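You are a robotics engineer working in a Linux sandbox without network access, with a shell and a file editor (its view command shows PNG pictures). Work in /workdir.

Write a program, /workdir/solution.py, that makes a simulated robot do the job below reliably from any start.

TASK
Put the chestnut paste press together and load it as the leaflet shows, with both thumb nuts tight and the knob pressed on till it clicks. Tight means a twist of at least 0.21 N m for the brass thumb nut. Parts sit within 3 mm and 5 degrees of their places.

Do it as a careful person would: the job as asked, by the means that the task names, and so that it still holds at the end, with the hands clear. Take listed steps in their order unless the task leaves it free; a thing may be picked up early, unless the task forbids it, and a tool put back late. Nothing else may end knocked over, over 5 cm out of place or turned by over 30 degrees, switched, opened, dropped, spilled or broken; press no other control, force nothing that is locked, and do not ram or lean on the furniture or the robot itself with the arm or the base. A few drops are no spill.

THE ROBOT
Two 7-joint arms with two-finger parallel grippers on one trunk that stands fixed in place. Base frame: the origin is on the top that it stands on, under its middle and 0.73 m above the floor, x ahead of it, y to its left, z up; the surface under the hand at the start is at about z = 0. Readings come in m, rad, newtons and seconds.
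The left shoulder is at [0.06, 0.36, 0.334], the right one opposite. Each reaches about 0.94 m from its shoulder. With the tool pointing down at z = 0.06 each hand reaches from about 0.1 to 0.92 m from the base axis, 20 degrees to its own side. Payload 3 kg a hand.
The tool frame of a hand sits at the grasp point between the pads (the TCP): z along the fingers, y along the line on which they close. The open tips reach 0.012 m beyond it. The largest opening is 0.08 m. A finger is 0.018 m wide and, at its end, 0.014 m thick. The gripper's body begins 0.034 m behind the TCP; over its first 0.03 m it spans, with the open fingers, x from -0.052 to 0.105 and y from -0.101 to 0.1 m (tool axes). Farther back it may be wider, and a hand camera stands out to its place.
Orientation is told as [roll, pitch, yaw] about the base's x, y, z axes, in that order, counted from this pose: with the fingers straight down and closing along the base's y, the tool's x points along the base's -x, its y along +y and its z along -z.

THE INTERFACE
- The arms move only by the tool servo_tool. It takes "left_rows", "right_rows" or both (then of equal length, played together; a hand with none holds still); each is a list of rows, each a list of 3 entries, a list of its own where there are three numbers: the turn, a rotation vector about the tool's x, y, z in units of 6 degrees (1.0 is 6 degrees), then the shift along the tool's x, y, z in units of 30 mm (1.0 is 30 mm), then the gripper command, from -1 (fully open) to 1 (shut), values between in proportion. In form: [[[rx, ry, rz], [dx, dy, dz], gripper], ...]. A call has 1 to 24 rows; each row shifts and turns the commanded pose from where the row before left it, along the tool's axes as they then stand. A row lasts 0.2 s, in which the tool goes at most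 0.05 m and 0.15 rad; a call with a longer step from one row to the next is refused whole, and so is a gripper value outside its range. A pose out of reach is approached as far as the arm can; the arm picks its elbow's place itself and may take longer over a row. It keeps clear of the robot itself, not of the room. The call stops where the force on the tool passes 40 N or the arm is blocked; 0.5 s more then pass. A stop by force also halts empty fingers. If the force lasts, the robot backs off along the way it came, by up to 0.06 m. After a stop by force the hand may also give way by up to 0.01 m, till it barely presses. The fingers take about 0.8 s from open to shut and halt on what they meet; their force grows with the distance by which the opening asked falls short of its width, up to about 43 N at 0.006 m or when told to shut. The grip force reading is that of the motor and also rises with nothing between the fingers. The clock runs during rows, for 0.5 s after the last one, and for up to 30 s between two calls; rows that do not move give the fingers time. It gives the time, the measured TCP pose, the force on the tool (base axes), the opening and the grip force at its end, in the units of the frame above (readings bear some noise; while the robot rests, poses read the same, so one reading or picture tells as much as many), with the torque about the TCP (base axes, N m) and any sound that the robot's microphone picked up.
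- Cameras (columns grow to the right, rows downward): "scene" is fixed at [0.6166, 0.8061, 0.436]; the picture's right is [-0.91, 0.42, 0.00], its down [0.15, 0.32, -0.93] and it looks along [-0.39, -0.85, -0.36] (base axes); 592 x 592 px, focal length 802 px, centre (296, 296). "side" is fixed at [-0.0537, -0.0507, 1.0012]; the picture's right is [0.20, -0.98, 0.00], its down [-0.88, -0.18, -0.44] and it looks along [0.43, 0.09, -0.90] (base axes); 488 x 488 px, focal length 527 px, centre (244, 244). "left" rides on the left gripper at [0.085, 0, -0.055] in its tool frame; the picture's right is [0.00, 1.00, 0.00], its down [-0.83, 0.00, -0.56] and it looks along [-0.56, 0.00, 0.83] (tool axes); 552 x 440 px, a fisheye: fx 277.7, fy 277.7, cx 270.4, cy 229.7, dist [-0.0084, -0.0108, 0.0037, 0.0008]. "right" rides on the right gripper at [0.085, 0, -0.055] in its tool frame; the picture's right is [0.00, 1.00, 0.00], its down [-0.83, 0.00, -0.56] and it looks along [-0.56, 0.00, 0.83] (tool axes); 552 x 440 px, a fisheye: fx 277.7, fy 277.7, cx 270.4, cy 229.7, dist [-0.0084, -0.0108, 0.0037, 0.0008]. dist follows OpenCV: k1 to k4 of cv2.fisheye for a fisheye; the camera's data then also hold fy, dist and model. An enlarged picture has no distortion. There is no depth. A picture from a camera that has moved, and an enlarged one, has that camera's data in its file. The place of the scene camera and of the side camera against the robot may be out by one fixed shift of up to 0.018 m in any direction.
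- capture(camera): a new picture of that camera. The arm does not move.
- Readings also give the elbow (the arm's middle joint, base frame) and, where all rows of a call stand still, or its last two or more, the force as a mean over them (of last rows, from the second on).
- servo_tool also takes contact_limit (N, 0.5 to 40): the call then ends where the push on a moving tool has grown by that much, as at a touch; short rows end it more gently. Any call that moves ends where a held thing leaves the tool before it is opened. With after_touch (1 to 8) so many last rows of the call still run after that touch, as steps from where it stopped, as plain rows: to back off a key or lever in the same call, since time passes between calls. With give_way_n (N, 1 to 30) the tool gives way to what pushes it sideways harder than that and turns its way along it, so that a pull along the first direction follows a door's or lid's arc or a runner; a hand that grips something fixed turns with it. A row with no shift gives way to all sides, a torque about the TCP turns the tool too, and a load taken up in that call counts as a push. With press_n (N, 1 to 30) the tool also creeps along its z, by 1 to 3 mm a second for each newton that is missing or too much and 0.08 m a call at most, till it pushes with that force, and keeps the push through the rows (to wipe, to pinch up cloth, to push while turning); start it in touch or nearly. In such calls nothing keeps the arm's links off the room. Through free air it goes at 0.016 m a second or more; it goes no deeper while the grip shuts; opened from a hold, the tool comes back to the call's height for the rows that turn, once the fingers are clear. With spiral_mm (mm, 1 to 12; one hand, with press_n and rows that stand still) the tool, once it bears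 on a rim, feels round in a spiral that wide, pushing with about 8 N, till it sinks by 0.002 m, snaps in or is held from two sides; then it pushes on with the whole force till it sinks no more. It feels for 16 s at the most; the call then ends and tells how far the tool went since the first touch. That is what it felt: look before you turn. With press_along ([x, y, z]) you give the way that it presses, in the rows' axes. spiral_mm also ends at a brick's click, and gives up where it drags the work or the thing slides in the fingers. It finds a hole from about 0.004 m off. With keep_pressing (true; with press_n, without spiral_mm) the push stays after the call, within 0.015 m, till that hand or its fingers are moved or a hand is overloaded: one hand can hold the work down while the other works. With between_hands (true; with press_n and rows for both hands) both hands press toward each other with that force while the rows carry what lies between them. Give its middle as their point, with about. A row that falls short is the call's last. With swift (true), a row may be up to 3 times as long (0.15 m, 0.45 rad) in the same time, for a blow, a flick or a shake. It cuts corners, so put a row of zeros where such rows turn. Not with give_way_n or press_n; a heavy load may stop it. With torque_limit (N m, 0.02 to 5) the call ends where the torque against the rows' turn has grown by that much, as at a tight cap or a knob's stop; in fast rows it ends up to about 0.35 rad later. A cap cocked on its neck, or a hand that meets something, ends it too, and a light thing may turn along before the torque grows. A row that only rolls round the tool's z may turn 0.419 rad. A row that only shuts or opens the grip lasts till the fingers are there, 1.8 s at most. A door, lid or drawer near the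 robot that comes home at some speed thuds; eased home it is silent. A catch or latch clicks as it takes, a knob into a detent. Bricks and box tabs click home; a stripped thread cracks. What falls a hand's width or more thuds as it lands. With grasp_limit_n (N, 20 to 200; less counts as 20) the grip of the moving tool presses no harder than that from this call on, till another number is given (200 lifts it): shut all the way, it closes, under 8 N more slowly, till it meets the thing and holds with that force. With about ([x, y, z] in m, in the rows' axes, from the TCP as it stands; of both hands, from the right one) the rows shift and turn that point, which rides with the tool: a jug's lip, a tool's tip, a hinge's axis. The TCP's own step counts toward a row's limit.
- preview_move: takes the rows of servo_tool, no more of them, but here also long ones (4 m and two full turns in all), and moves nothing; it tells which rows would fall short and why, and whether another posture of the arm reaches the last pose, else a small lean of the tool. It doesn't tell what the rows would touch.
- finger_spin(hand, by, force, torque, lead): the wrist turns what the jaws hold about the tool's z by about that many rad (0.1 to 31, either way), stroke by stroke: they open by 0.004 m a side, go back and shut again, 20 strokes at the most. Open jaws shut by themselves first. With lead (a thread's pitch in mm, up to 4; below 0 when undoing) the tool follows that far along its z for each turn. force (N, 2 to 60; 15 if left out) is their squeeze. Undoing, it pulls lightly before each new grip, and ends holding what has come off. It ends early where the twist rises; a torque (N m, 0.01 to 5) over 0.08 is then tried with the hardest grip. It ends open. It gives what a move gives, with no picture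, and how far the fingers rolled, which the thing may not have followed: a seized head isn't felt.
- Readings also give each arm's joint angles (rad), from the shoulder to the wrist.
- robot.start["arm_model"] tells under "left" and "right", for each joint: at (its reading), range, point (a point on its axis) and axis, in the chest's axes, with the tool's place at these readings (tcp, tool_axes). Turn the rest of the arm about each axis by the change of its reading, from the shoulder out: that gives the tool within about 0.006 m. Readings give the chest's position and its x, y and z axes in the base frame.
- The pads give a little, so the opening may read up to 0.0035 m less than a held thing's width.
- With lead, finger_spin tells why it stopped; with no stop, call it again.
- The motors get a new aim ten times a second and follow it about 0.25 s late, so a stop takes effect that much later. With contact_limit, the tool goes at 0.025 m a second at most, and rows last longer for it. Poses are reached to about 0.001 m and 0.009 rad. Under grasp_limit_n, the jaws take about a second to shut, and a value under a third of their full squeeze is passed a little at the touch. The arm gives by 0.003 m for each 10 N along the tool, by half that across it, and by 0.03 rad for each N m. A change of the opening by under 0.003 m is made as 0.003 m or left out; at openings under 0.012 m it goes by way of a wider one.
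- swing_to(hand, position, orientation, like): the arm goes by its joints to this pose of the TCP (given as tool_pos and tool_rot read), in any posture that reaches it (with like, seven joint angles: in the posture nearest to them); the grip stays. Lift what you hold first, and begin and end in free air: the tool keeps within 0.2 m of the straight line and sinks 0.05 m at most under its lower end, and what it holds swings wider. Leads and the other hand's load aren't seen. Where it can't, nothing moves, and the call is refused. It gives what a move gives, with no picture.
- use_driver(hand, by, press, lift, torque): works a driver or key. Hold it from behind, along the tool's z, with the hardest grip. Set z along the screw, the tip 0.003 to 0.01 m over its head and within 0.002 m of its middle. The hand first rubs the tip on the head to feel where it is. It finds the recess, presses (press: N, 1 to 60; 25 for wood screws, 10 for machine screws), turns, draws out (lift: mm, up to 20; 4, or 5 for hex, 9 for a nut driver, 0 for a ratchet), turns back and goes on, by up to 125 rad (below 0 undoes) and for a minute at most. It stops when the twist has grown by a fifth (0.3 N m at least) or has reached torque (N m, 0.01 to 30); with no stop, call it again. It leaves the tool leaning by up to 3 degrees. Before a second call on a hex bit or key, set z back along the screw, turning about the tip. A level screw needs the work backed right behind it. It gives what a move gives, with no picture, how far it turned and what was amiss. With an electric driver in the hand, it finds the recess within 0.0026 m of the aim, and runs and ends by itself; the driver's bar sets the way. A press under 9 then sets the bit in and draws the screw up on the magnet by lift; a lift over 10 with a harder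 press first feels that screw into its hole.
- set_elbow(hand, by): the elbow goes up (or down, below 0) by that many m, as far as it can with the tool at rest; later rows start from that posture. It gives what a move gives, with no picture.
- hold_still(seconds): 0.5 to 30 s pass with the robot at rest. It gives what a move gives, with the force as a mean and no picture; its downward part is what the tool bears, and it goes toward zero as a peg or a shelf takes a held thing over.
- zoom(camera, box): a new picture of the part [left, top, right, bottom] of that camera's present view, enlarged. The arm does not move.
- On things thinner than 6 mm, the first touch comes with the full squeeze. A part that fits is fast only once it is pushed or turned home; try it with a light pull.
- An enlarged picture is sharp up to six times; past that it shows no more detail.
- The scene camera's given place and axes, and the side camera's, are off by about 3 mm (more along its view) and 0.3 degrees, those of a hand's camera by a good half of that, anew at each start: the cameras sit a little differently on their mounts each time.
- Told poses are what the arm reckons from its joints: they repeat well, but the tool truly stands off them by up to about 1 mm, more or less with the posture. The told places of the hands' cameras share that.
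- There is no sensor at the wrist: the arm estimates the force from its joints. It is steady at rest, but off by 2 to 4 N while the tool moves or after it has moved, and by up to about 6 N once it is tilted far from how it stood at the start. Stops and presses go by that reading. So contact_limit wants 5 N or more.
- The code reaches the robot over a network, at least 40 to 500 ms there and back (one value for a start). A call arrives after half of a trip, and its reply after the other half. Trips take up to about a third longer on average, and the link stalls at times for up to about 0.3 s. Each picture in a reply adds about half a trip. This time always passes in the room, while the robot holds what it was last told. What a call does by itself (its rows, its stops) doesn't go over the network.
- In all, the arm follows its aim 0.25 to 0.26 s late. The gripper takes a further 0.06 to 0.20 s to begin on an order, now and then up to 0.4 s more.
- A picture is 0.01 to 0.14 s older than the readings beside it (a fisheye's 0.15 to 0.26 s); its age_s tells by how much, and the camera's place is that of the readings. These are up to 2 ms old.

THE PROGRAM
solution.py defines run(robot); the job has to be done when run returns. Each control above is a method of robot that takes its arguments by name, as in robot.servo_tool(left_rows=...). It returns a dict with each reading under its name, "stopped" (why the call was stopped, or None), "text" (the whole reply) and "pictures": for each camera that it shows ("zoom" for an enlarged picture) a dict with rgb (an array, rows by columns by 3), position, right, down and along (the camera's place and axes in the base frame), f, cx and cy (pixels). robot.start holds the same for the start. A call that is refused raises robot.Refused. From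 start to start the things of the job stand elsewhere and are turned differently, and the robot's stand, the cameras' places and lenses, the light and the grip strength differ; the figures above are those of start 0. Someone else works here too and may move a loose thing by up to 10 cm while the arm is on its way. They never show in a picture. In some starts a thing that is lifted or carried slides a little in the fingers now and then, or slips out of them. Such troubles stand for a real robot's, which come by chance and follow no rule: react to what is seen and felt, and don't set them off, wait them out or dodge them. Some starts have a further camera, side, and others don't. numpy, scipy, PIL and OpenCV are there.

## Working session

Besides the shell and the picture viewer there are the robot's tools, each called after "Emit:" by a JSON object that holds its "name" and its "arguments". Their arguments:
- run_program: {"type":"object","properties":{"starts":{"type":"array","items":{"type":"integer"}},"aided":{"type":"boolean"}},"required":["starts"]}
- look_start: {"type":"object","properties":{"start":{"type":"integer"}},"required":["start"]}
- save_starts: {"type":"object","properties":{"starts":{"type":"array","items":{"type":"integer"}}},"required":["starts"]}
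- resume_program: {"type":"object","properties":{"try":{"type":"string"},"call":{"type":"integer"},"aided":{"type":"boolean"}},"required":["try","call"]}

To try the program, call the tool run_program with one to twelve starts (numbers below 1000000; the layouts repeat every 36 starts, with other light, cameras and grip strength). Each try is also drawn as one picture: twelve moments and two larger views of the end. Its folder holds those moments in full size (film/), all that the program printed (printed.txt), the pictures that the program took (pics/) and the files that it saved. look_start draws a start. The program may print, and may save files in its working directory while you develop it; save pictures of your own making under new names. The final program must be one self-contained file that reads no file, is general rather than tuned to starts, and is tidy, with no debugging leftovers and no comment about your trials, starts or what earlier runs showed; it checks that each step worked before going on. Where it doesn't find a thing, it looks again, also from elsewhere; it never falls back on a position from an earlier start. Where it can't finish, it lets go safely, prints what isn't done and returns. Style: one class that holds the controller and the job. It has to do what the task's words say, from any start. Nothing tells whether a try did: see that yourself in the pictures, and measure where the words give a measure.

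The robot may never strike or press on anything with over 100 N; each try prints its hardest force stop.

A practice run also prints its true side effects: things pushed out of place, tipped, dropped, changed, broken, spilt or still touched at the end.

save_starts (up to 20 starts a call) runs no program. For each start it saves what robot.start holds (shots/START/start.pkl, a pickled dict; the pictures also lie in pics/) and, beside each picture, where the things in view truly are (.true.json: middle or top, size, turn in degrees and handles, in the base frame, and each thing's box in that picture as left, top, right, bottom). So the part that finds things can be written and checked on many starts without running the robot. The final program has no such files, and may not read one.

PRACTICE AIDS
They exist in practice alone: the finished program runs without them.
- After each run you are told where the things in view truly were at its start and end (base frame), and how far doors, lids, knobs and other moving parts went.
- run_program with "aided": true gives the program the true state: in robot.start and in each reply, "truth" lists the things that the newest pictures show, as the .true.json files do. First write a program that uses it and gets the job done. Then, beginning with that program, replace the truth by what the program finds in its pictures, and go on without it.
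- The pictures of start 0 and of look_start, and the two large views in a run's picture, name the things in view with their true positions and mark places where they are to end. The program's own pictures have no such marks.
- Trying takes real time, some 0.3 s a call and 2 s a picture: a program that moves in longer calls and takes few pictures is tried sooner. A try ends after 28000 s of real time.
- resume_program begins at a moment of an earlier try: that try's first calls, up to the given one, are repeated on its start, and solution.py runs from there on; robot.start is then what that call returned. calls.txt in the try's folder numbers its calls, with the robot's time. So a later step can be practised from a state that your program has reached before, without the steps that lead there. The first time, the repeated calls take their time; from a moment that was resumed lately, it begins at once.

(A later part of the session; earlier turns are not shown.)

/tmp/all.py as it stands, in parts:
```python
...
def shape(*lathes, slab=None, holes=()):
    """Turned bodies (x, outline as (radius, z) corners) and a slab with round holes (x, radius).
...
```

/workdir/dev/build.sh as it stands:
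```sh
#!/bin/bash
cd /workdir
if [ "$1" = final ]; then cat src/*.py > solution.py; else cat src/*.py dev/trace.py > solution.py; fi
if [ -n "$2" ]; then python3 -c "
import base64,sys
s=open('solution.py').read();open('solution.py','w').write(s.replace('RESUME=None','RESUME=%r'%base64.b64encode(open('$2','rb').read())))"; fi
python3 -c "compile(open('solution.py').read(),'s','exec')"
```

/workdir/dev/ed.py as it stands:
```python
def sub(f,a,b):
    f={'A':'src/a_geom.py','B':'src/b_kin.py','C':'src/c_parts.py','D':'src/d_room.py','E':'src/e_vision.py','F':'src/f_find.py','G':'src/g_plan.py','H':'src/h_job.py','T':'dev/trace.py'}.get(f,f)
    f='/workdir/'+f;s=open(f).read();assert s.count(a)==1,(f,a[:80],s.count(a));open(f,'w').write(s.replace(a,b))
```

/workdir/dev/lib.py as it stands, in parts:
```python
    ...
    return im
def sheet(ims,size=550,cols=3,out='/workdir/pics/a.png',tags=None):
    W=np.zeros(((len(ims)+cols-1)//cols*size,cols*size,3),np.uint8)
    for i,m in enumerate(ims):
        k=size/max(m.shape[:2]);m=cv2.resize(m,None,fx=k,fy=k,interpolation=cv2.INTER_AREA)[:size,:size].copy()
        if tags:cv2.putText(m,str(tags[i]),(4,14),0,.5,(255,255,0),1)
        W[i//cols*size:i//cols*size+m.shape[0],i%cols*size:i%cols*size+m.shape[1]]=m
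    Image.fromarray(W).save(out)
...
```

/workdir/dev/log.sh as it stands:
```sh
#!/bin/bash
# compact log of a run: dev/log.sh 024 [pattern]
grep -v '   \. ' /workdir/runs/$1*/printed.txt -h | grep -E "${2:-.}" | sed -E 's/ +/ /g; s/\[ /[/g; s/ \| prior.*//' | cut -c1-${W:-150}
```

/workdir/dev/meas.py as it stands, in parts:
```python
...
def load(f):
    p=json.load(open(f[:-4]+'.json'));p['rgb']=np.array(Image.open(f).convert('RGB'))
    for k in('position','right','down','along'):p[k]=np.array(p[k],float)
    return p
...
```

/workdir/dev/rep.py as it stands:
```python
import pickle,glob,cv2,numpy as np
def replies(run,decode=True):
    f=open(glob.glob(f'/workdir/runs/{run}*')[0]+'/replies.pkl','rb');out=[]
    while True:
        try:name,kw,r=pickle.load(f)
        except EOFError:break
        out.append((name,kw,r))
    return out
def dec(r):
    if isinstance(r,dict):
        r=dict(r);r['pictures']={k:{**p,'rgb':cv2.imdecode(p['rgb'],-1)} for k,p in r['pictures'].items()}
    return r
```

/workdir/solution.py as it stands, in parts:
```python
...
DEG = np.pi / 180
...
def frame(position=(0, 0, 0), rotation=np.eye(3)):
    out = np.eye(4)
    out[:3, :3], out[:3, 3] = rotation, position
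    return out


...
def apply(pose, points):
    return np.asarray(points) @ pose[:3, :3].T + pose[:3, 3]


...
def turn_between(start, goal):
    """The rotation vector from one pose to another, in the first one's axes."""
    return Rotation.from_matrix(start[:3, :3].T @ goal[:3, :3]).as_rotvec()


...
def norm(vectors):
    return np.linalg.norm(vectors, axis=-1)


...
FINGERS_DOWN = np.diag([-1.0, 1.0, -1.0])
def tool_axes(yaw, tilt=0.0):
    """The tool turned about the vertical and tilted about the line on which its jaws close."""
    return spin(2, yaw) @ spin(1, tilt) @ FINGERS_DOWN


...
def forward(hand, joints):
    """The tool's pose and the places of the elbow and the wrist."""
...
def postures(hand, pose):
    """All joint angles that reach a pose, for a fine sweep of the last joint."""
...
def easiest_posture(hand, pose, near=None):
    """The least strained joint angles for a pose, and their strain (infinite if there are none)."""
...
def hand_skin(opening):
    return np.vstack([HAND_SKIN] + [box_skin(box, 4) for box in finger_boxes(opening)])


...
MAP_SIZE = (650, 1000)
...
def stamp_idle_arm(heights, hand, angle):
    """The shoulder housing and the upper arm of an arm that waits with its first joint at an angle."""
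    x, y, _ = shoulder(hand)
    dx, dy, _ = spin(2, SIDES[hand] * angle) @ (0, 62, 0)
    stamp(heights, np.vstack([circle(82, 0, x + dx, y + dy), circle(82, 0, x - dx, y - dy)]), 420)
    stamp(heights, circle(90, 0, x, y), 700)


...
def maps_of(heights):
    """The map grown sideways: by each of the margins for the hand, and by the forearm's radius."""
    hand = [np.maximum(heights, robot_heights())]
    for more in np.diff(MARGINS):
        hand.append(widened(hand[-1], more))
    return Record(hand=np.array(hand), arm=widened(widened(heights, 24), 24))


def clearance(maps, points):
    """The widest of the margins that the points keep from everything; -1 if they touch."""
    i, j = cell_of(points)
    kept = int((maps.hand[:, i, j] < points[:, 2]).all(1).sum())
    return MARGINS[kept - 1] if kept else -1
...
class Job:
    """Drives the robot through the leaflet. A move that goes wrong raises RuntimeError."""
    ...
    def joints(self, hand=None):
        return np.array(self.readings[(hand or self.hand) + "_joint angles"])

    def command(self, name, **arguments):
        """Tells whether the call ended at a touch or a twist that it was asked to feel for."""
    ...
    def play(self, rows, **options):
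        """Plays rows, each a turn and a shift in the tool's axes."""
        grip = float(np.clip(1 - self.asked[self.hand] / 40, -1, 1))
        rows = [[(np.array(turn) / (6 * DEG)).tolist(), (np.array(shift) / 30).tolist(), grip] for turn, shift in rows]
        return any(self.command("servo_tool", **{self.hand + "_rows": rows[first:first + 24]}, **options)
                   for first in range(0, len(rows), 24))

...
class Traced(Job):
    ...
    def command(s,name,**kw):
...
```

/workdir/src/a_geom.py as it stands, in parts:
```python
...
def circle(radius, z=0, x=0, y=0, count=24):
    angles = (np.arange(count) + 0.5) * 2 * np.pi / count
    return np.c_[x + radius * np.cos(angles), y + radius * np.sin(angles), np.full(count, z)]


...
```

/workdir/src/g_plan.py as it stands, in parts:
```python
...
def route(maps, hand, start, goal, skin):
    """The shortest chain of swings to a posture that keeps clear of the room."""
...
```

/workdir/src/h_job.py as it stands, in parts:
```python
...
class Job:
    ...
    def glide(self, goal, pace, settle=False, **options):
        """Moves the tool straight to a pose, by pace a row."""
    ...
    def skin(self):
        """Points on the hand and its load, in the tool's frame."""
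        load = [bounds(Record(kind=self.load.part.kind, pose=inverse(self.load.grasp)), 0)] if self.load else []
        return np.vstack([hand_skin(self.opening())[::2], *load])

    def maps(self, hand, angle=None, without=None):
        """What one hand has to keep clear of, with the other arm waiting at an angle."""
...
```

```bash
cd /workdir/dev && python3 - <<'EOF'
from ed import sub
sub('T',"if not hasattr(robot,'offline') else None","if not OFFLINE else None")
sub('T',"RESUME=None\n","RESUME=None\nOFFLINE=False\n")
EOF
cd .. && cat src/*.py > solution.py && cat >> solution.py <<'EOF'
np.set_printoptions(suppress=True, precision=2, linewidth=200)
def run(robot):
    j=Job.__new__(Job);j.robot=robot;j.readings=robot.start;j.hand='left';j.load=None;j.clicked=False;j.asked={'left':66,'right':80}
    q0=j.joints();print('left',q0,'right',j.joints('right'))
    def sw(q):
        pose=forward('left',q)[0]
        try:
            j.command("swing_to", hand='left', position=(pose[:3, 3] / 1000).tolist(), like=q.tolist(),orientation=Rotation.from_matrix(pose[:3, :3] @ FINGERS_DOWN).as_euler("xyz").tolist());return True
        except robot.Refused as e:return False
    H=np.zeros(MAP_SIZE,np.float32);stamp_idle_arm(H,'right',j.joints('right')[0]);M=maps_of(H)
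    def prev(T):
        s=j.pose();r=robot.preview_move(left_rows=[[(turn_between(s,T)/(6*DEG)).tolist(),((T[:3,3]-s[:3,3])@s[:3,:3]/30).tolist(),0]]);return r['text'][:130]
    for yaw in (-90,-45,0,-135):
      for x,y,z in ((262,-338,290),(282,-338,290),(302,-338,290),(332,-338,290),(262,-338,400),(262,-200,290)):
        T=frame((x,y,z),tool_axes(yaw*DEG));q,c=easiest_posture('left',T)
        if q is None:print(yaw,x,y,z,'noik');continue
        p=prev(T);ok=sw(q);P=apply(T,hand_skin(66));d=norm(P[:,:2]-(60,-360)).min()
        print(yaw,(x,y,z),'swing',ok,'clear',clearance(M,P),'axis %.0f'%d,q,p)
        if ok:sw(q0);break
EOF
```

```text
(no output)
```

Emit:
{"name": "resume_program", "arguments": {"try": "026_start1", "call": 40}}

```text
start 1: the program ran to its end; ended at 116 s after 36 calls; force stops 0; side effects: none; picture: runs/027_start1/film.png
truly, at the start (base frame, m): press base middle [0.165, 0.045, 0.089], turned 1.0 degrees; catch cup middle [0.262, -0.338, 0.01], turned -131.0 degrees; barrel shelf middle [0.253, 0.195, 0.019], turned 33.0 degrees; perforated die middle [0.059, -0.124, 0.015], turned -2.0 degrees; red seal ring middle [0.582, -0.226, 0.004], turned 171.0 degrees; clear barrel middle [0.403, 0.058, 0.025], turned -77.0 degrees; chestnut paste roll middle [0.178, -0.186, 0.018], turned 105.0 degrees; piston middle [0.532, -0.144, 0.043], turned 49.0 degrees; long sleeve middle [0.408, 0.365, 0.053], turned -109.0 degrees; long sleeve middle [0.39, 0.312, 0.053], turned -109.0 degrees; top bar middle [0.207, 0.268, 0.02], turned 33.0 degrees; guide bush middle [0.272, -0.113, 0.009], turned 11.0 degrees; brass thumb nut middle [0.369, -0.249, 0.007], turned 13.0 degrees; brass thumb nut middle [0.356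, -0.172, 0.007], turned -77.0 degrees; round knob middle [0.325, 0.065, 0.013], turned 173.0 degrees; press leaflet middle [0.576, 0.14, 0.133], turned -90.0 degrees
truly, at the end (base frame, m): press base middle [0.165, 0.045, 0.089], turned 1.0 degrees; catch cup middle [0.262, -0.338, 0.01], turned -131.0 degrees; barrel shelf middle [0.253, 0.195, 0.019], turned 33.0 degrees; perforated die middle [0.059, -0.124, 0.015], turned -2.0 degrees; red seal ring middle [0.582, -0.226, 0.004], turned 171.0 degrees; clear barrel middle [0.403, 0.058, 0.025], turned -77.0 degrees; chestnut paste roll middle [0.178, -0.186, 0.018], turned 105.0 degrees; piston middle [0.532, -0.144, 0.043], turned 49.0 degrees; long sleeve middle [0.408, 0.365, 0.053], turned -109.0 degrees; long sleeve middle [0.39, 0.312, 0.053], turned -109.0 degrees; top bar middle [0.207, 0.268, 0.02], turned 33.0 degrees; guide bush middle [0.272, -0.113, 0.009], turned 11.0 degrees; brass thumb nut middle [0.369, -0.249, 0.007], turned 13.0 degrees; brass thumb nut middle [0.356, -0.172, 0.007], turned -77.0 degrees; round knob middle [0.325, 0.065, 0.013], turned 173.0 degrees; press leaflet middle [0.576, 0.14, 0.133], turned -90.0 degrees
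left [ 0.2  -0.05  0.2   2.05  0.01  1.14 -0.67] right [-2.66 -0.3  -0.14  2.45 -0.04  1.14  0.03]
-90 (262, -338, 290) swing False clear 2 axis 101 [ 1.3   0.61 -0.02  1.3   0.01  1.24 -0.29] left hand would fall short: row 1 (row 1: the arm would meet the other arm; short by 0.022 m and 0.017 rad; no clear posture reach
-90 (282, -338, 290) swing False clear 20 axis 121 [ 1.27  0.64 -0.    1.25  0.    1.25 -0.31] every row is in reach
-90 (302, -338, 290) swing False clear 30 axis 141 [ 1.23  0.66  0.    1.21 -0.    1.27 -0.33] every row is in reach
-90 (332, -338, 290) swing True clear 30 axis 171 [ 1.19  0.71  0.02  1.13 -0.01  1.3  -0.37] every row is in reach
-45 (262, -338, 290) swing False clear 2 axis 112 [ 1.29  0.61  0.    1.3  -0.    1.24  0.51] left hand would fall short: row 1 (row 1: the arm would meet the other arm; short by 0.024 m and 0.017 rad; no clear posture reach
-45 (282, -338, 290) swing False clear 20 axis 132 [ 1.25  0.64  0.02  1.25 -0.01  1.25  0.48] every row is in reach
-45 (302, -338, 290) swing False clear 30 axis 151 [ 1.25  0.66 -0.01  1.21  0.01  1.27  0.45] every row is in reach
-45 (332, -338, 290) swing True clear 30 axis 181 [ 1.2   0.71 -0.    1.13  0.    1.3   0.41] every row is in reach
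0 (262, -338, 290) swing False clear 6 axis 97 [ 1.3   0.61 -0.01  1.3   0.01  1.24  1.29] left hand would fall short: row 1 (row 1: the arm would meet the other arm; short by 0.012 m and 0.017 rad; no clear posture reach
0 (282, -338, 290) swing False clear 20 axis 117 [ 1.26  0.64 -0.    1.25  0.    1.25  1.26] every row is in reach
0 (302, -338, 290) swing False clear 30 axis 137 [ 1.23  0.66  0.01  1.21 -0.01  1.27  1.24] every row is in reach
0 (332, -338, 290) swing True clear 30 axis 167 [ 1.21  0.71 -0.02  1.13  0.01  1.3   1.19] every row is in reach
-135 (262, -338, 290) swing False clear 30 axis 128 [ 1.29  0.61  0.    1.3  -0.    1.24 -1.07] every row is in reach
-135 (282, -338, 290) swing False clear 30 axis 146 [ 1.25  0.64  0.01  1.25 -0.01  1.25 -1.09] every row is in reach
-135 (302, -338, 290) swing False clear 30 axis 164 [ 1.25  0.66 -0.02  1.21  0.01  1.27 -1.12] every row is in reach
-135 (332, -338, 290) swing True clear 30 axis 192 [ 1.2   0.71 -0.    1.13  0.    1.3  -1.16] every row is in reach
```

```bash
cd /workdir/dev && python3 - <<'EOF'
from ed import sub
sub('H','''        for joints in route(self.maps(self.hand), self.hand, self.joints(), goal, self.skin()):
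            pose = forward(self.hand, joints)[0]
            self.command("swing_to", hand=self.hand, position=(pose[:3, 3] / 1000).tolist(), like=joints.tolist(),
                         orientation=Rotation.from_matrix(pose[:3, :3] @ FINGERS_DOWN).as_euler("xyz").tolist())
''','''        for joints in route(self.maps(self.hand), self.hand, self.joints(), goal, self.skin()):
            self.swing_straight(self.joints(), joints)

    def swing_straight(self, start, goal):
        """Swings from one posture to another. Close to itself the robot only lets the tool glide."""
        pose = forward(self.hand, goal)[0]
        try:
            self.command("swing_to", hand=self.hand, position=(pose[:3, 3] / 1000).tolist(), like=goal.tolist(),
                         orientation=Rotation.from_matrix(pose[:3, :3] @ FINGERS_DOWN).as_euler("xyz").tolist())
        except self.robot.Refused:
            if abs(goal - start).max() < 0.3:
                self.glide(pose, 25)
            else:
                self.swing_straight(start, (start + goal) / 2)
                self.swing_straight((start + goal) / 2, goal)
''')
sub('D','''np.vstack([circle(82, 0, x + dx, y + dy), circle(82, 0, x - dx, y - dy)]), 420)''','''np.vstack([circle(92, 0, x + dx, y + dy), circle(92, 0, x - dx, y - dy)]), 420)''')
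EOF
cat plantest2.py par.sh; cd ..; dev/build.sh
```

```text
# offline: true layouts -> plan all steps and routes
import sys;sys.path.insert(0,'/workdir/dev')
from lib import *
exec(open('/workdir/src/h_job.py').read())
class Fake(Job):
    def __init__(s,st):
        T=layout(st);s.doubted=[];s.shunned=[];s.hand='left';s.load=None;s.to_do=list(LEAFLET);s.Q={h:PARKED for h in SIDES};s.r=''
        B=[Record(kind=NAMES[t['name']],pose=tpose(t)) for t in T if t['name'] in NAMES];s.press=[b for b in B if b.kind=='base'];s.loose=[b for b in B if b.kind!='base'];s.level_press()
        H=np.zeros(MAP_SIZE,np.float32);stamp(H,np.array([(x,y) for x in(710,990) for y in(-990,990)]),2000)
        L=[t for t in T if t['name']=='press leaflet'];c=np.array(L[0]['centre'])*1000 if L else np.array([590,s.press[0].pose[1,3]+30,0])
        for k in range(0,170,5):stamp(H,np.array([(x,c[1]+y) for x in(c[0]-96+k-8,900) for y in(-215,215)]),min(8+k*1.65,280))
        bare=H==0
        for b in B:
            if b.kind in('shelf','bar','sleeve'):bare&=~footprint(b,25)
        s.room=Record(heights=H,bare=bare)
    def joints(s,h=None):return s.Q[h or s.hand]
    def opening(s,h=None):return s.w
    def swing(s,q):
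        try:s.r+=str(len(route(s.maps(s.hand),s.hand,s.joints(),q,s.skin())))
        except RuntimeError:s.r+='X'
        s.Q[s.hand]=q
if __name__=='__main__':
  for st in map(int,sys.argv[1:]):
    s=Fake(st);t0=time.time();print(st,end=': ')
    for step in LEAFLET:
        for k in range(3):
            p=min((s.plan(step,part) for part in s.loose if part.kind==step.kind),key=lambda p:p.cost)
            if p.cost==np.inf:print(step.kind,'NONE',end=', ');part=next(q for q in s.loose if q.kind==step.kind);s.loose=[q for q in s.loose if q is not part];break
            h=p.pick.hand;part=p.part;s.r='';s.w=step.width+12;s.load=None;s.use(h,p.angle);s.swing(p.pick.high);s.loose=[q for q in s.loose if q is not part]
            s.load=Record(part=part,grasp=p.put.grasp);s.swing(p.put.high);s.load=None
            if p.cost>7 or 'X' in s.r:print(f"{step.kind} {h[0]}{lean_of(p.pick.tool@frame(rotation=FINGERS_DOWN))/DEG:.0f} {p.pick.cost:.0f}+{p.put.cost:.0f}{'' if p.final else 'R'} [{s.r}]",end=', ')
            if p.final:break
            part.pose=p.put.stance;s.loose.append(part)
        part.pose=s.seat_of(step);s.press.append(part);s.to_do.pop(0)
    print('%.0fs'%(time.time()-t0),flush=True)
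#!/bin/bash
export OMP_NUM_THREADS=1 OPENBLAS_NUM_THREADS=1
cd /workdir/dev; python3 $1 $2 > /tmp/a.txt 2>&1 & python3 $1 $3 > /tmp/b.txt 2>&1; wait; cat /tmp/a.txt /tmp/b.txt
```

Emit:
{"name": "run_program", "arguments": {"starts": [1], "aided": true}}

```text
start 1: the program ran to its end; ended at 678 s after 313 calls; force stops 0; side effects: none; picture: runs/028_start1/film.png
truly, at the start (base frame, m): press base middle [0.165, 0.045, 0.089], turned 1.0 degrees; catch cup middle [0.262, -0.338, 0.01], turned -131.0 degrees; barrel shelf middle [0.253, 0.195, 0.019], turned 33.0 degrees; perforated die middle [0.059, -0.124, 0.015], turned -2.0 degrees; red seal ring middle [0.582, -0.226, 0.004], turned 171.0 degrees; clear barrel middle [0.403, 0.058, 0.025], turned -77.0 degrees; chestnut paste roll middle [0.178, -0.186, 0.018], turned 105.0 degrees; piston middle [0.532, -0.144, 0.043], turned 49.0 degrees; long sleeve middle [0.408, 0.365, 0.053], turned -109.0 degrees; long sleeve middle [0.39, 0.312, 0.053], turned -109.0 degrees; top bar middle [0.207, 0.268, 0.02], turned 33.0 degrees; guide bush middle [0.272, -0.113, 0.009], turned 11.0 degrees; brass thumb nut middle [0.369, -0.249, 0.007], turned 13.0 degrees; brass thumb nut middle [0.356, -0.172, 0.007], turned -77.0 degrees; round knob middle [0.325, 0.065, 0.013], turned 173.0 degrees; press leaflet middle [0.576, 0.14, 0.133], turned -90.0 degrees
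truly, at the end (base frame, m): press base middle [0.165, 0.045, 0.089], turned 1.0 degrees; catch cup middle [0.166, 0.046, 0.028], turned -131.0 degrees; barrel shelf middle [0.166, 0.045, 0.066], turned 1.0 degrees; perforated die middle [0.059, -0.124, 0.015], turned -2.0 degrees; red seal ring middle [0.582, -0.226, 0.004], turned 171.0 degrees; clear barrel middle [0.403, 0.058, 0.025], turned -77.0 degrees; chestnut paste roll middle [0.178, -0.186, 0.018], turned 105.0 degrees; piston middle [0.532, -0.144, 0.043], turned 49.0 degrees; long sleeve middle [0.408, 0.365, 0.053], turned -109.0 degrees; long sleeve middle [0.39, 0.312, 0.053], turned -109.0 degrees; top bar middle [0.207, 0.268, 0.02], turned 33.0 degrees; guide bush middle [0.272, -0.113, 0.009], turned 11.0 degrees; brass thumb nut middle [0.369, -0.249, 0.007], turned 13.0 degrees; brass thumb nut middle [0.356, -0.172, 0.007], turned -77.0 degrees; round knob middle [0.325, 0.065, 0.013], turned 173.0 degrees; teacup lid middle [0.206, 0.795, 0.015], turned -90.0 degrees
181.  366.4]  w=79.9 F [0.  0.  1.1]   
#280 596s   . l swing_straight<swing [278.2 140.7 367. ]  w=79.9 F [-0.8 -0.5  0.6]   
#281 597s   . l survey [278.7 140.6 367. ]  w=79.9 F [-0.5 -0.7  0.7]   
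#284 601s   . l swing_straight<swing [333.1 641.9 358.9]  w=79.9 F [ 0.1 -0.2 -0.5]   
#285 604s   . l swing_straight<swing [ 88.6 767.6 301.2]  w=79.9 F [-0.2  0.1  0. ]   
#286 604s   . r grip<survey [  49.2 -768.4  301.7]  w=80.0 F [0.5 1.1 1.1]   
#287 608s   . r swing_straight<swing [ 417.3 -479.6  367.1]  w=80.0 F [ 0.7 -0.6 -0.8]   
#288 609s   . r survey [ 417.3 -479.6  367.1]  w=80.0 F [ 0.6 -0.6 -0.8]   
#291 612s   . r swing_straight<swing [ 507.9 -178.9  366.6]  w=80.0 F [-0.2 -0.4  1.4]   
#292 613s   . r survey [ 507.9 -179.8  366.7]  w=80.0 F [-0.2 -0.4  1.4]   
#295 616s   . r swing_straight<swing [ 278.5 -139.   366.7]  w=80.0 F [-0.2  0.1  1. ]   
#296 617s   . r survey [ 278.5 -139.   366.8]  w=80.0 F [-0.2  0.2  1.1]   
#298 617s SURVEY cpu 35 base [164.9  46. ] 1 bar(206,268,15):0.71 ring(581,-224,-0):0.93 die(59,-124,0):0.75 paste(177,-185,-0):0.90 bush(271,-112,1):0.92 nut(368,-247,-0):0.83 nut(355,-171,-0):0.82 knob(325,66,1):0.81 piston(531,-143,1):0.71 sleeve(389,312,11):0.70 sleeve(407,365,11):0.69 barrel(402,59,1):0.46
#298 617s ===== die
#298 617s PLAN die cost 9.5 left tilt 0 pick 5.4 put 3.5  cpu 1
#299 651s   . r swing_straight<swing [ 333.7 -641.8  358.8]  w=80.0 F [0.2 1.6 0.4]   
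#300 653s   . r swing_straight<swing [  48.  -768.1  301.8]  w=80.0 F [0.7 0.8 0.6]   
#301 655s   . l grip<take [ 88.5 767.6 301.1]  w=51.0 F [ 0.3 -0.2 -0.1]   
#302 659s   . l swing_straight<swing [452.4 359.2 359.4]  w=51.0 F [-2.1  1.1 -0.2]   
#303 663s   . l swing_straight<swing [  58.8 -124.3  298.6]  w=51.0 F [ 0.5 -0.1  1.2]   
#304 664s   . l take [  59.1 -124.3  298.7]  w=51.0 F [ 0.1 -0.3  1.3]   
#305 664s PART die moved [ 0.2 -0.8 -0.4] like 0.73 ERR die [ 0.4 -0.   0. ] lean 0.1/0
#306 667s   . l go_down<take [  58.1 -123.6  227. ]  w=51.0 F [-0.7 -0.7  1.2]   
die: the arm fell short of its aim
#307 668s   . l grip<free_hand [  58.2 -123.6  227. ]  w=59.0 F [-0.7 -0.6  1.1]   
#308 670s   . l rise<free_hand [  58.4 -123.4  276.8]  w=59.0 F [-0.7 -0.9 -0.1]   
Not done: die, ring, barrel, paste, piston, sleeve, sleeve, bar, bush, nut, nut, knob
#309 675s   . l swing_straight<swing [452.3 359.9 358.6]  w=59.0 F [-0.8  0.5  0.9]   
#310 678s   . l swing_straight<swing [ 88.5 767.2 301.4]  w=59.0 F [0.1 0.2 0.1]   
#310 678s END cpu 231
```

```bash
cd /workdir; dev/log.sh 028 | head -60; ls runs/028_start1; cd dev; python3 -c "
from rep import *
R=[x for x in replies('028') if not isinstance(x[2],str)]
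for i in (303,304,306):
    n,k,r=R[i];print(i,n,r['left_joint angles'],r['left_elbow'],r['left_tool_rot'],r['left_tool_pos'],r['stopped'],[a for a in r if 'left' not in a and 'right' not in a])
"
```

```text
#34 41s SURVEY cpu 40 base [164.8 46.3] 1 shelf(253,196,16):0.70 bar(206,268,15):0.73 ring(581,-224,-0):0.93 die(58,-123,0):0.73 paste(177,-185,-1):0.
#34 41s ===== cup
#34 41s PLAN cup cost 6.3 left tilt 0 pick 0.7 put 5.0 cpu 1
 REFUSED swing_to it found no way there; nothing moved
 REFUSED swing_to it found no way there; nothing moved
 REFUSED swing_to it found no way there; nothing moved
#45 96s PART cup moved [-0.7 -0.6 0.8] like 0.47 ERR cup [-0. -0.4 0.5] lean 0.0/0
#48 101s PART cup moved [-0.1 -0.9 0. ] like 0.20 ERR cup [-0.6 0.3 0.5] lean 0.1/0
#56 115s LOAD cup change [-0.7 0. 2.1] [-0. 0.3 0. ] sup 0.67 ERR cup [-1.2 0.1 -2.5] lean 0.4/0
#56 115s PRESS 8 moved [0.6 0.2 -1.6] 0.0 sup 0.70 ERR base [0.7 -0.8 -1.6] lean 0.3/0 dyaw -0.1 REL [-1.9 0.9 0.9]
#59 120s LOAD cup change [-0.1 -0. -0. ] [-0. 0.2 -0. ] sup 0.55 ERR cup [-1.7 -0.4 -2. ] lean 0.1/0
#59 120s PRESS 3 moved [-0.3 -0.5 0.1] -0.1 sup 0.68 ERR base [0.1 -0.5 -1.6] lean 0.4/0 dyaw -0.2 REL [-1.7 0.1 0.5]
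#68 132s SEAT cup True sup 0.22 z 15.8 lean 0.5 ERR cup [-0.8 -0.6 0.5] lean 0.0/0
#69 135s ===== shelf
#69 135s PLAN shelf cost 7.2 right tilt 0 pick 1.4 put 5.2 cpu 0
#78 159s PART shelf moved [0.1 -0. -0.8] like 0.80 ERR shelf [0.3 -0.9 -0. ] lean 0.5/0 dyaw -0.2
#81 163s PART shelf moved [0.2 -0.2 0. ] like 0.72 ERR shelf [0.4 -0.6 -0. ] lean 0.4/0 dyaw -0.2
#88 174s LOAD shelf change [0. 1. 0.5] [-0.4 -0. 0. ] sup 0.74 ERR shelf [0.1 -0.1 -0.6] lean 0.6/0 dyaw -0.3
#88 174s PRESS 8 moved [-0.2 0.2 -1.2] 0.2 sup 0.66 ERR base [0. -1.1 -1.2] lean 0.1/0 dyaw -0.0 REL [0. 1. -0.6]
#91 178s LOAD shelf change [0. -0.3 -0.2] [-0.1 0.4 -0.4] sup 0.73 ERR shelf [-0.4 -0.9 0.3] lean 0.7/0 dyaw -0.1
#91 178s PRESS 3 moved [0.1 -0.2 0.1] 0.1 sup 0.72 ERR base [-0. -0.9 -1.1] lean 0.0/0 dyaw 0.0 REL [-0.3 0. -1.4]
#101 196s SEAT shelf True sup 0.80 z 61.4 lean 0.5 ERR shelf [-0.2 0. 0. ] lean 0.0/0 dyaw 0.0
#102 199s ===== die
#102 199s PLAN die cost 5.5 left tilt 0 pick 1.4 put 3.5 cpu 1
#110 218s PART die moved [0.5 -1.1 -0.3] like 0.75 ERR die [0.5 -0.1 0. ] lean 0.1/0
die: the arm fell short of its aim
#142 262s SURVEY cpu 34 base [164.9 46. ] 1 bar(206,268,15):0.72 ring(581,-224,0):0.93 die(59,-123,1):0.76 paste(177,-185,-0):0.90 bush(271,-112,1):0.
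#142 262s ===== die
#142 262s PLAN die cost 6.3 left tilt 0 pick 2.2 put 3.5 cpu 1
#149 308s PART die moved [0. -0.9 -1.1] like 0.75 ERR die [0.2 -0. 0. ] lean 0.1/0
die: the arm fell short of its aim
#181 350s SURVEY cpu 34 base [164.9 46. ] 1 bar(206,268,15):0.71 ring(581,-224,0):0.93 die(59,-123,1):0.75 paste(177,-185,0):0.90 bush(271,-112,1):0.9
#181 350s ===== die
#181 350s PLAN die cost 7.2 left tilt 0 pick 3.1 put 3.5 cpu 1
#188 396s PART die moved [0.4 -0.7 -0.6] like 0.81 ERR die [0.3 -0.1 -0. ] lean 0.1/0
die: the arm fell short of its aim
#220 439s SURVEY cpu 36 base [164.9 46. ] 1 bar(206,268,15):0.71 ring(581,-224,0):0.93 die(59,-124,0):0.75 paste(177,-185,-0):0.90 bush(271,-112,1):0.
#220 439s ===== die
#220 439s PLAN die cost 7.8 left tilt 0 pick 3.7 put 3.5 cpu 1
#227 485s PART die moved [-0.3 0.2 -0.4] like 0.62 ERR die [0.3 -0.8 0. ] lean 0.0/0
die: the arm fell short of its aim
#259 526s SURVEY cpu 37 base [164.9 46. ] 1 bar(206,268,15):0.71 ring(581,-224,-0):0.93 die(59,-124,0):0.76 paste(177,-185,-0):0.91 bush(271,-112,1):0
#259 526s ===== die
#259 526s PLAN die cost 7.9 left tilt 0 pick 3.8 put 3.5 cpu 1
#266 573s PART die moved [-0.7 -0.3 -0.3] like 0.70 ERR die [0.9 -0.5 -0. ] lean 0.1/0
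die: the arm fell short of its aim
#298 617s SURVEY cpu 35 base [164.9 46. ] 1 bar(206,268,15):0.71 ring(581,-224,-0):0.93 die(59,-124,0):0.75 paste(177,-185,-0):0.90 bush(271,-112,1):0
#298 617s ===== die
#298 617s PLAN die cost 9.5 left tilt 0 pick 5.4 put 3.5 cpu 1
#305 664s PART die moved [0.2 -0.8 -0.4] like 0.73 ERR die [0.4 -0. 0. ] lean 0.1/0
die: the arm fell short of its aim
Not done: die, ring, barrel, paste, piston, sleeve, sleeve, bar, bush, nut, nut, knob
#310 678s END cpu 231
calls.txt
film
film.png
pics
printed.txt
replies.pkl
solution.py
state102.z
state142.z
state181.z
state220.z
state259.z
state298.z
state34.z
state69.z
303 swing_to [1.578, -0.148, -0.002, 2.332, -0.005, 0.962, -3.311] [0.0599, 0.325, 0.6591] [-0.003, -0.001, 1.395] [0.0588, -0.1243, 0.2986] None ['stopped', 't', 'chest position', 'chest axes', 'truth', 'pictures']
304 servo_tool [1.576, -0.15, -0.003, 2.332, -0.005, 0.96, -3.311] [0.0599, 0.325, 0.6591] [-0.003, -0.001, 1.396] [0.0591, -0.1243, 0.2987] None ['stopped', 't', 'chest position', 'chest axes', 'truth', 'pictures']
306 servo_tool [2.854, -0.136, -1.278, 2.41, -0.187, 0.78, -3.175] [0.101, 0.2901, 0.6499] [0.0, -0.002, 1.396] [0.0581, -0.1236, 0.227] None ['stopped', 't', 'chest position', 'chest axes', 'truth', 'pictures']
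```

```bash
cd /workdir/dev; python3 -c "
from rep import *
np.set_printoptions(suppress=True,precision=2,linewidth=200)
R=[x for x in replies('028') if not isinstance(x[2],str)]
last={}
for i in [0,1,2]+list(range(38,113))+list(range(147,153))+list(range(186,192))+list(range(225,231)):
    n,k,r=R[i]
    if 'left_tool_pos' not in r:continue
    for h in('left','right'):
        q=np.array(r[h+'_joint angles']);p=np.array(r[h+'_tool_pos'])*1000
        if h not in last or abs(q-last[h]).max()>.08:print(i,n[:5],h[0],p.round(),q,(np.array(r[h+'_elbow'])*1000).round());last[h]=q
"
```

```text
0 start l [545. 129. 247.] [ 1.02  0.09 -0.58  2.21  0.06  0.85  0.4 ] [149. 302. 643.]
0 start r [ 539. -312.  311.] [ 0.04 -0.17  0.06  2.32  0.01  0.99  0.09] [  87. -354.  659.]
1 servo l [544. 130. 400.] [ 1.   -0.09 -0.53  1.98 -0.05  1.24  0.48] [118. 347. 655.]
2 servo r [ 539. -312.  400.] [ 0.04 -0.24  0.06  2.16  0.01  1.22  0.09] [  63. -355.  661.]
38 servo l [ 90. 767. 301.] [-1.52 -0.3   0.02  2.45  0.01  1.14 -0.01] [ 61. 346. 660.]
38 servo r [-325. -497.  301.] [-2.67 -0.3  -0.13  2.45 -0.04  1.14  0.03] [  69. -344.  660.]
39 swing l [555. 570. 362.] [-0.49 -0.05  0.09  2.05  0.01  1.14 -0.01] [122. 385. 654.]
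40 swing l [555. 151. 362.] [ 0.25 -0.05  0.15  2.05  0.01  1.14 -0.68] [120. 332. 654.]
41 swing l [ 487. -118.  342.] [ 0.74  0.28  0.1   1.68  0.    1.19 -1.  ] [176. 242. 615.]
42 swing l [ 394. -240.  319.] [ 1.    0.44  0.07  1.49 -0.02  1.21 -1.15] [168. 180. 584.]
43 servo l [ 263. -336.  290.] [ 0.65  0.86  1.01  1.26 -0.71  1.39 -1.  ] [231. 142. 507.]
46 servo l [ 262. -337.   82.] [ 0.7   1.1   0.85  1.37 -0.87  1.06 -0.92] [255. 116. 430.]
49 servo l [ 262. -339.   38.] [ 0.72  1.18  0.82  1.32 -0.92  1.03 -0.92] [255. 107. 402.]
52 servo l [ 262. -338.  290.] [ 0.64  0.87  1.03  1.26 -0.73  1.38 -0.99] [233. 142. 505.]
53 swing l [333.  79. 359.] [ 0.8  -0.5   0.    2.5   0.    1.14 -1.36] [  4. 417. 651.]
54 swing l [164.  47. 290.] [ 1.24 -0.65  0.01  2.79  0.01  1.   -1.36] [ 19. 478. 636.]
57 servo l [166.  47. 124.] [ 1.23 -0.17  0.02  2.95  0.02  0.36 -1.37] [ 68. 334. 659.]
58 servo l [166.  46. 102.] [ 1.22 -0.07  0.03  2.94 -0.01  0.27 -1.35] [ 78. 304. 655.]
60 servo l [166.  46.  59.] [ 1.21  0.11  0.02  2.92 -0.06  0.1  -1.31] [100. 249. 639.]
64 servo l [166.  46.  42.] [ 1.21  0.19  0.01  2.9  -0.08  0.05 -1.3 ] [109. 227. 628.]
67 servo l [166.  47.  68.] [ 1.18  0.07  0.06  2.92 -0.04  0.14 -1.33] [ 96. 260. 643.]
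69 servo l [164.  48. 277.] [ 1.23 -0.63  0.02  2.82  0.01  0.96 -1.36] [ 18. 473. 638.]
70 swing l [421. 513. 359.] [-0.4  -0.5  -0.    2.5   0.    1.14 -0.68] [-13. 329. 651.]
71 swing l [333. 641. 359.] [-0.77 -0.5  -0.03  2.5  -0.02  1.14 -0.67] [  1. 307. 651.]
72 swing l [-241.  636.  302.] [-2.33 -0.3  -0.07  2.45 -0.02  1.14  0.02] [ 66. 345. 660.]
74 swing r [  49. -752.  359.] [-1.64 -0.5   0.04  2.5   0.02  1.14  0.02] [  69. -280.  651.]
75 swing r [ 452. -360.  359.] [ 0.01 -0.5  -0.01  2.5  -0.    1.14 -1.21] [ -19. -361.  651.]
76 swing r [241. 215. 281.] [ 1.26  0.21  0.    1.93  0.    1.   -2.46] [ 104. -220.  626.]
79 servo r [241. 214.  83.] [ 1.26  0.53  0.    2.02 -0.01  0.59 -2.44] [ 130. -139.  564.]
82 servo r [240. 214.  40.] [ 1.25  0.63  0.01  2.   -0.02  0.51 -2.43] [ 138. -120.  541.]
85 servo r [241. 214. 282.] [ 1.24  0.21  0.02  1.93 -0.01  1.01 -2.45] [ 105. -221.  626.]
86 swing r [165.  68. 281.] [ 1.31 -0.26  0.02  2.49  0.    0.9  -1.82] [  58. -360.  661.]
89 servo r [165.   9. 236.] [ 1.29 -0.35  0.    2.72 -0.    0.78 -1.86] [  51. -391.  659.]
92 servo r [164.  68. 203.] [ 1.29 -0.11  0.04  2.57 -0.01  0.69 -1.82] [  70. -313.  657.]
97 servo r [166.  68.  80.] [ 1.27  0.23  0.05  2.59 -0.06  0.33 -1.79] [ 100. -215.  624.]
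102 servo r [166.  67. 277.] [ 1.31 -0.25  0.02  2.5  -0.01  0.9  -1.83] [  59. -358.  661.]
103 swing r [ 452. -360.  359.] [ 0.01 -0.5  -0.01  2.5  -0.01  1.14 -0.91] [ -19. -362.  651.]
104 swing r [  48. -768.  301.] [-1.56 -0.3  -0.04  2.45 -0.01  1.14  0.01] [  56. -345.  660.]
106 swing l [ 49. 752. 359.] [-1.63 -0.5   0.03  2.5   0.01  1.15  0.02] [ 68. 282. 651.]
107 swing l [452. 360. 359.] [-0.   -0.5   0.    2.5   0.    1.14 -1.64] [-20. 360. 651.]
108 swing l [  59. -123.  299.] [ 1.6  -0.15 -0.02  2.33 -0.01  0.96 -3.31] [ 61. 326. 659.]
111 servo l [  59. -124.  230.] [ 2.77 -0.12 -1.19  2.41 -0.16  0.78 -3.19] [ 96. 292. 651.]
147 swing l [  59. -124.  299.] [ 1.54 -0.15  0.03  2.33  0.01  0.96 -2.8 ] [ 58. 326. 659.]
150 servo l [  60. -123.  230.] [ 2.78 -0.13 -1.21  2.41 -0.17  0.79 -2.67] [ 98. 292. 651.]
152 servo l [  60. -123.  276.] [ 2.51 -0.2  -0.92  2.36 -0.2   0.92 -2.64] [111. 316. 654.]
186 swing l [  59. -124.  299.] [ 1.5  -0.15  0.07  2.33  0.01  0.96 -2.27] [ 56. 326. 659.]
189 servo l [  59. -124.  227.] [ 2.83 -0.13 -1.26  2.41 -0.18  0.78 -2.13] [100. 290. 651.]
191 servo l [  59. -123.  276.] [ 2.56 -0.22 -0.96  2.36 -0.23  0.92 -2.1 ] [116. 316. 653.]
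225 swing l [  59. -124.  299.] [ 1.55 -0.15  0.02  2.33 -0.    0.96 -0.52] [ 59. 326. 659.]
228 servo l [  58. -123.  230.] [ 2.78 -0.12 -1.2   2.41 -0.17  0.79 -0.39] [ 96. 292. 651.]
230 servo l [  58. -123.  277.] [ 2.54 -0.21 -0.95  2.36 -0.21  0.92 -0.36] [114. 316. 653.]
```

```bash
cd /workdir && cat src/*.py > solution.py && cat >> solution.py <<'EOF'
np.set_printoptions(suppress=True, precision=2, linewidth=200)
def run(robot):
    j=Job.__new__(Job);j.robot=robot;j.readings=robot.start;j.hand='left';j.load=None;j.clicked=False;j.asked={'left':51,'right':80}
    def sw(q):
        pose=forward(j.hand,q)[0]
        try:
            j.command("swing_to", hand=j.hand, position=(pose[:3, 3] / 1000).tolist(), like=q.tolist(),orientation=Rotation.from_matrix(pose[:3, :3] @ FINGERS_DOWN).as_euler("xyz").tolist());return True
        except robot.Refused as e:print('refused');return False
    def prev(dz,n):
        s=j.pose();r=robot.preview_move(**{j.hand+'_rows':[[[0,0,0],(s[2,:3]*dz/n/30).tolist(),0]]*n});return r['text'][:260]
    def down(n=8):
        for k in range(n):
            j.play([((0,0,0),-30*j.pose()[2,:3])]);print('   ',j.pose()[:3,3].round(),j.joints(),np.array(j.readings[j.hand+'_elbow'])*1000)
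        j.play([((0,0,0),30*j.pose()[2,:3])]*n);print('  up',j.pose()[:3,3].round(),j.joints())
    print(j.joints());print(prev(-260,1));print(prev(-260,10))
    T=frame((59,-124,299),tool_axes(0*DEG));Q=postures('left',T)
    for q2 in (.12,.2,.3):
        c=Q[(Q[:,2]>0)&(Q[:,1]>0)&(abs(Q[:,4])<1.5)];q=c[abs(c[:,1]-q2).argmin()];print('want',q,forward('left',q)[1])
        if sw(q):print(j.joints());print(prev(-260,10));down()
EOF
```

```text
(no output)
```

Emit:
{"name": "resume_program", "arguments": {"try": "028_start1", "call": 108}}

```text
start 1: the program ran to its end; ended at 264 s after 35 calls; force stops 0; side effects: none; picture: runs/029_start1/film.png
truly, at the start (base frame, m): press base middle [0.165, 0.045, 0.089], turned 1.0 degrees; catch cup middle [0.262, -0.338, 0.01], turned -131.0 degrees; barrel shelf middle [0.253, 0.195, 0.019], turned 33.0 degrees; perforated die middle [0.059, -0.124, 0.015], turned -2.0 degrees; red seal ring middle [0.582, -0.226, 0.004], turned 171.0 degrees; clear barrel middle [0.403, 0.058, 0.025], turned -77.0 degrees; chestnut paste roll middle [0.178, -0.186, 0.018], turned 105.0 degrees; piston middle [0.532, -0.144, 0.043], turned 49.0 degrees; long sleeve middle [0.408, 0.365, 0.053], turned -109.0 degrees; long sleeve middle [0.39, 0.312, 0.053], turned -109.0 degrees; top bar middle [0.207, 0.268, 0.02], turned 33.0 degrees; guide bush middle [0.272, -0.113, 0.009], turned 11.0 degrees; brass thumb nut middle [0.369, -0.249, 0.007], turned 13.0 degrees; brass thumb nut middle [0.356, -0.172, 0.007], turned -77.0 degrees; round knob middle [0.325, 0.065, 0.013], turned 173.0 degrees; press leaflet middle [0.576, 0.14, 0.133], turned -90.0 degrees
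truly, at the end (base frame, m): press base middle [0.165, 0.045, 0.089], turned 1.0 degrees; catch cup middle [0.166, 0.046, 0.028], turned -130.0 degrees; barrel shelf middle [0.165, 0.045, 0.066], turned 1.0 degrees; perforated die middle [0.059, -0.124, 0.015], turned -2.0 degrees; red seal ring middle [0.582, -0.226, 0.004], turned 171.0 degrees; clear barrel middle [0.403, 0.058, 0.025], turned -77.0 degrees; chestnut paste roll middle [0.178, -0.186, 0.018], turned 105.0 degrees; piston middle [0.532, -0.144, 0.043], turned 49.0 degrees; long sleeve middle [0.408, 0.365, 0.053], turned -109.0 degrees; long sleeve middle [0.39, 0.312, 0.053], turned -109.0 degrees; top bar middle [0.207, 0.268, 0.02], turned 33.0 degrees; guide bush middle [0.272, -0.113, 0.009], turned 11.0 degrees; brass thumb nut middle [0.369, -0.249, 0.007], turned 13.0 degrees; brass thumb nut middle [0.356, -0.172, 0.007], turned -77.0 degrees; round knob middle [0.325, 0.065, 0.013], turned 173.0 degrees; docker frame middle [0.306, -0.736, 0.072], turned -90.0 degrees
  [  58. -124.   90.] [ 0.67  0.43  0.82  2.41 -0.67  0.52  2.05] [165.9 198.1 597.1]
    [  59. -124.   69.] [ 0.76  0.47  0.72  2.4  -0.71  0.48  2.08] [166.1 183.  588.1]
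  up [  60. -124.  309.] [-0.38  0.39  2.02  2.3  -0.4   1.06  1.88]
want [-0.81  0.2   2.41  2.33 -0.17  0.97  1.7 ] [102.91 324.86 655.85]
[-0.73  0.22  2.33  2.33 -0.2   0.97  1.72]
left hand would fall short: row 9, 10 (row 9: the arm would meet the robot's body; short by 0.007 m and 0.0 rad; no clear posture reaches the last pose from here; it does with the tool turned by [-0.192, 0.192, 0.0] rad about the base axes)
    [  59. -124.  269.] [-0.71  0.17  2.29  2.37 -0.17  0.89  1.7 ] [ 99.1 312.1 655. ]
    [  59. -124.  240.] [-0.62  0.11  2.19  2.4  -0.13  0.8   1.67] [ 87.1 297.2 652.9]
    [  59. -124.  210.] [-0.03  0.19  1.59  2.42 -0.28  0.75  1.78] [122.  279.  643.8]
    [  59. -124.  179.] [ 0.24  0.24  1.31  2.43 -0.37  0.68  1.84] [134.2 260.3 636.1]
    [  59. -125.  149.] [ 0.4   0.32  1.13  2.43 -0.49  0.63  1.92] [152.9 239.7 623.1]
    [  59. -124.  120.] [ 0.55  0.37  0.96  2.42 -0.57  0.57  1.98] [159.9 219.1 611.1]
    [  59. -124.   88.] [ 0.7   0.42  0.8   2.41 -0.64  0.52  2.03] [162.  196.9 597.9]
    [  59. -125.   67.] [ 0.76  0.48  0.72  2.39 -0.72  0.48  2.08] [167.9 181.9 585. ]
  up [  60. -123.  307.] [-0.39  0.39  2.03  2.31 -0.4   1.05  1.88]
want [-0.5   0.3   2.11  2.32 -0.3   1.    1.8 ] [138.81 322.67 648.73]
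[-0.47  0.31  2.08  2.32 -0.32  1.    1.81]
left hand would fall short: row 9, 10 (row 9: the arm would meet the robot's body; short by 0.005 m and 0.0 rad; no clear posture reaches the last pose from here; it does with the tool turned by [-0.192, 0.192, 0.0] rad about the base axes)
    [  59. -124.  269.] [-0.43  0.25  2.02  2.36 -0.29  0.91  1.79] [129.9 309.8 648.9]
    [  58. -124.  239.] [-0.36  0.16  1.94  2.4  -0.21  0.82  1.73] [108.  295.9 650.9]
    [  58. -124.  208.] [-0.01  0.17  1.58  2.42 -0.26  0.74  1.77] [115.  277.9 644.8]
    [  58. -124.  178.] [ 0.25  0.25  1.31  2.43 -0.39  0.69  1.86] [136. 258. 635.]
    [  58. -125.  148.] [ 0.43  0.31  1.11  2.43 -0.49  0.63  1.93] [150.  237.9 623. ]
    [  58. -125.  119.] [ 0.54  0.39  0.98  2.42 -0.61  0.59  2.  ] [164.2 218.  608.9]
    [  58. -125.   88.] [ 0.68  0.45  0.82  2.4  -0.68  0.53  2.06] [168.2 195.8 595. ]
    [  58. -125.   73.] [ 0.74  0.47  0.74  2.4  -0.7   0.5   2.07] [166.9 186.  589.2]
  up [  59. -124.  313.] [-0.38  0.41  2.02  2.3  -0.42  1.07  1.89]
```

```bash
cd /workdir && head -8 runs/029_start1/printed.txt | cut -c1-330; cat dev/e6.py | tail -40 | cut -c1-220
```

```text
[ 1.58 -0.15 -0.01  2.33  0.    0.96 -3.31]
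left hand would fall short: row 1 (row 1: the arm would meet the robot's body; short by 0.195 m and 0.0 rad; another posture of the arm reaches the last pose)
left hand would fall short: row 3, 4, 5, 6, 7, 8, 9, 10 (row 3: the arm would meet the robot's body; short by 0.007 m and 0.0 rad; another posture of the arm reaches the last pose)
want [-1.25  0.16  2.83  2.33 -0.06  0.96  1.62] [ 75.37 325.68 658.42]
[-1.12  0.17  2.71  2.33 -0.08  0.96  1.64]
left hand would fall short: row 10 (row 10: the arm would meet the robot's body; short by 0.026 m and 0.0 rad; no clear posture reaches the last pose from here; it does with the tool turned by [-0.192, 0.192, 0.0] rad about the base axes)
    [  59. -123.  268.] [-1.1   0.12  2.68  2.38 -0.07  0.88  1.62] [ 77.  313.  656.9]
    [  60. -124.  239.] [-0.61  0.11  2.18  2.4  -0.13  0.8   1.67] [ 87.9 296.9 653.1]
def run(robot):
    x=X(robot);out=[]
    def swing(h,P,R):
        Q=ik(h,np.array(P),R);m=np.minimum(Q-LOW,HIGH-Q).min(1);Q=Q[m>.08]
        q=Q[(np.abs(Q[:,2])+np.abs(Q[:,4])).argmin()]
        x.upd(robot.swing_to(hand=h,position=list(P),orientation=list(R2rpy(R)),like=list(q)))
    park={h:fk(h,[-1.0,-.5,0,2.3,0,1.34,0])[:2] for h in SIDE}
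    for h in SIDE:
        p,R=x.pose(h);x.move(h,[min(p[0],.6),p[1],.4],R)
    swing('right',*park['right'])
    for h,cs in(('left',[(.22,.14),(.45,.18),(.36,.52)]),('right',[(.22,-.14),(.45,-.18),(.36,-.48)])):
        for i,c in enumerate(cs):
            R=tool(0,22);swing(h,np.r_[c,.45]-R@CAMP,R)
            out.append(('fish',h,robot.capture(camera=h)['pictures'][h],x.r))
            out.append(('zoom',h,robot.zoom(camera=h,box=[120,20,420,320])['pictures']['zoom'],x.r))
            if i==0:
                out.append(('open',h,robot.zoom(camera=h,box=[110,270,430,400])['pictures']['zoom'],x.r))
                x.grip(h,.02)
                out.append(('near',h,robot.zoom(camera=h,box=[200,275,340,400])['pictures']['zoom'],x.r))
                x.grip(h,.08)
        swing(h,*park[h])
    pickle.dump(out,open('views.pkl','wb'))
```

```bash
cd /workdir && python3 - <<'EOF'
import glob,cv2,numpy as np,json
from PIL import Image
W=np.zeros((4*400,5*400,3),np.uint8)
for i in range(20):
    m=np.array(Image.open(f'shots/{i}/pics/000_scene.png').convert('RGB')) if glob.glob(f'shots/{i}/pics/000_scene.png') else np.array(Image.open(glob.glob(f'shots/{i}/pics/*scene*.png')[0]).convert('RGB'))
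    k=400/max(m.shape[:2]);m=cv2.resize(m,None,fx=k,fy=k,interpolation=cv2.INTER_AREA)[:400,:400].copy()
    s=glob.glob(f'shots/{i}/pics/*side.json')
    cv2.putText(m,str(i)+(' '+str(json.load(open(s[0]))['position']) if s else ''),(4,14),0,.5,(255,255,0),1);W[i//5*400:i//5*400+m.shape[0],i%5*400:i%5*400+m.shape[1]]=m
Image.fromarray(W).save('pics/a.png')
EOF
```

```text
(no output)
```

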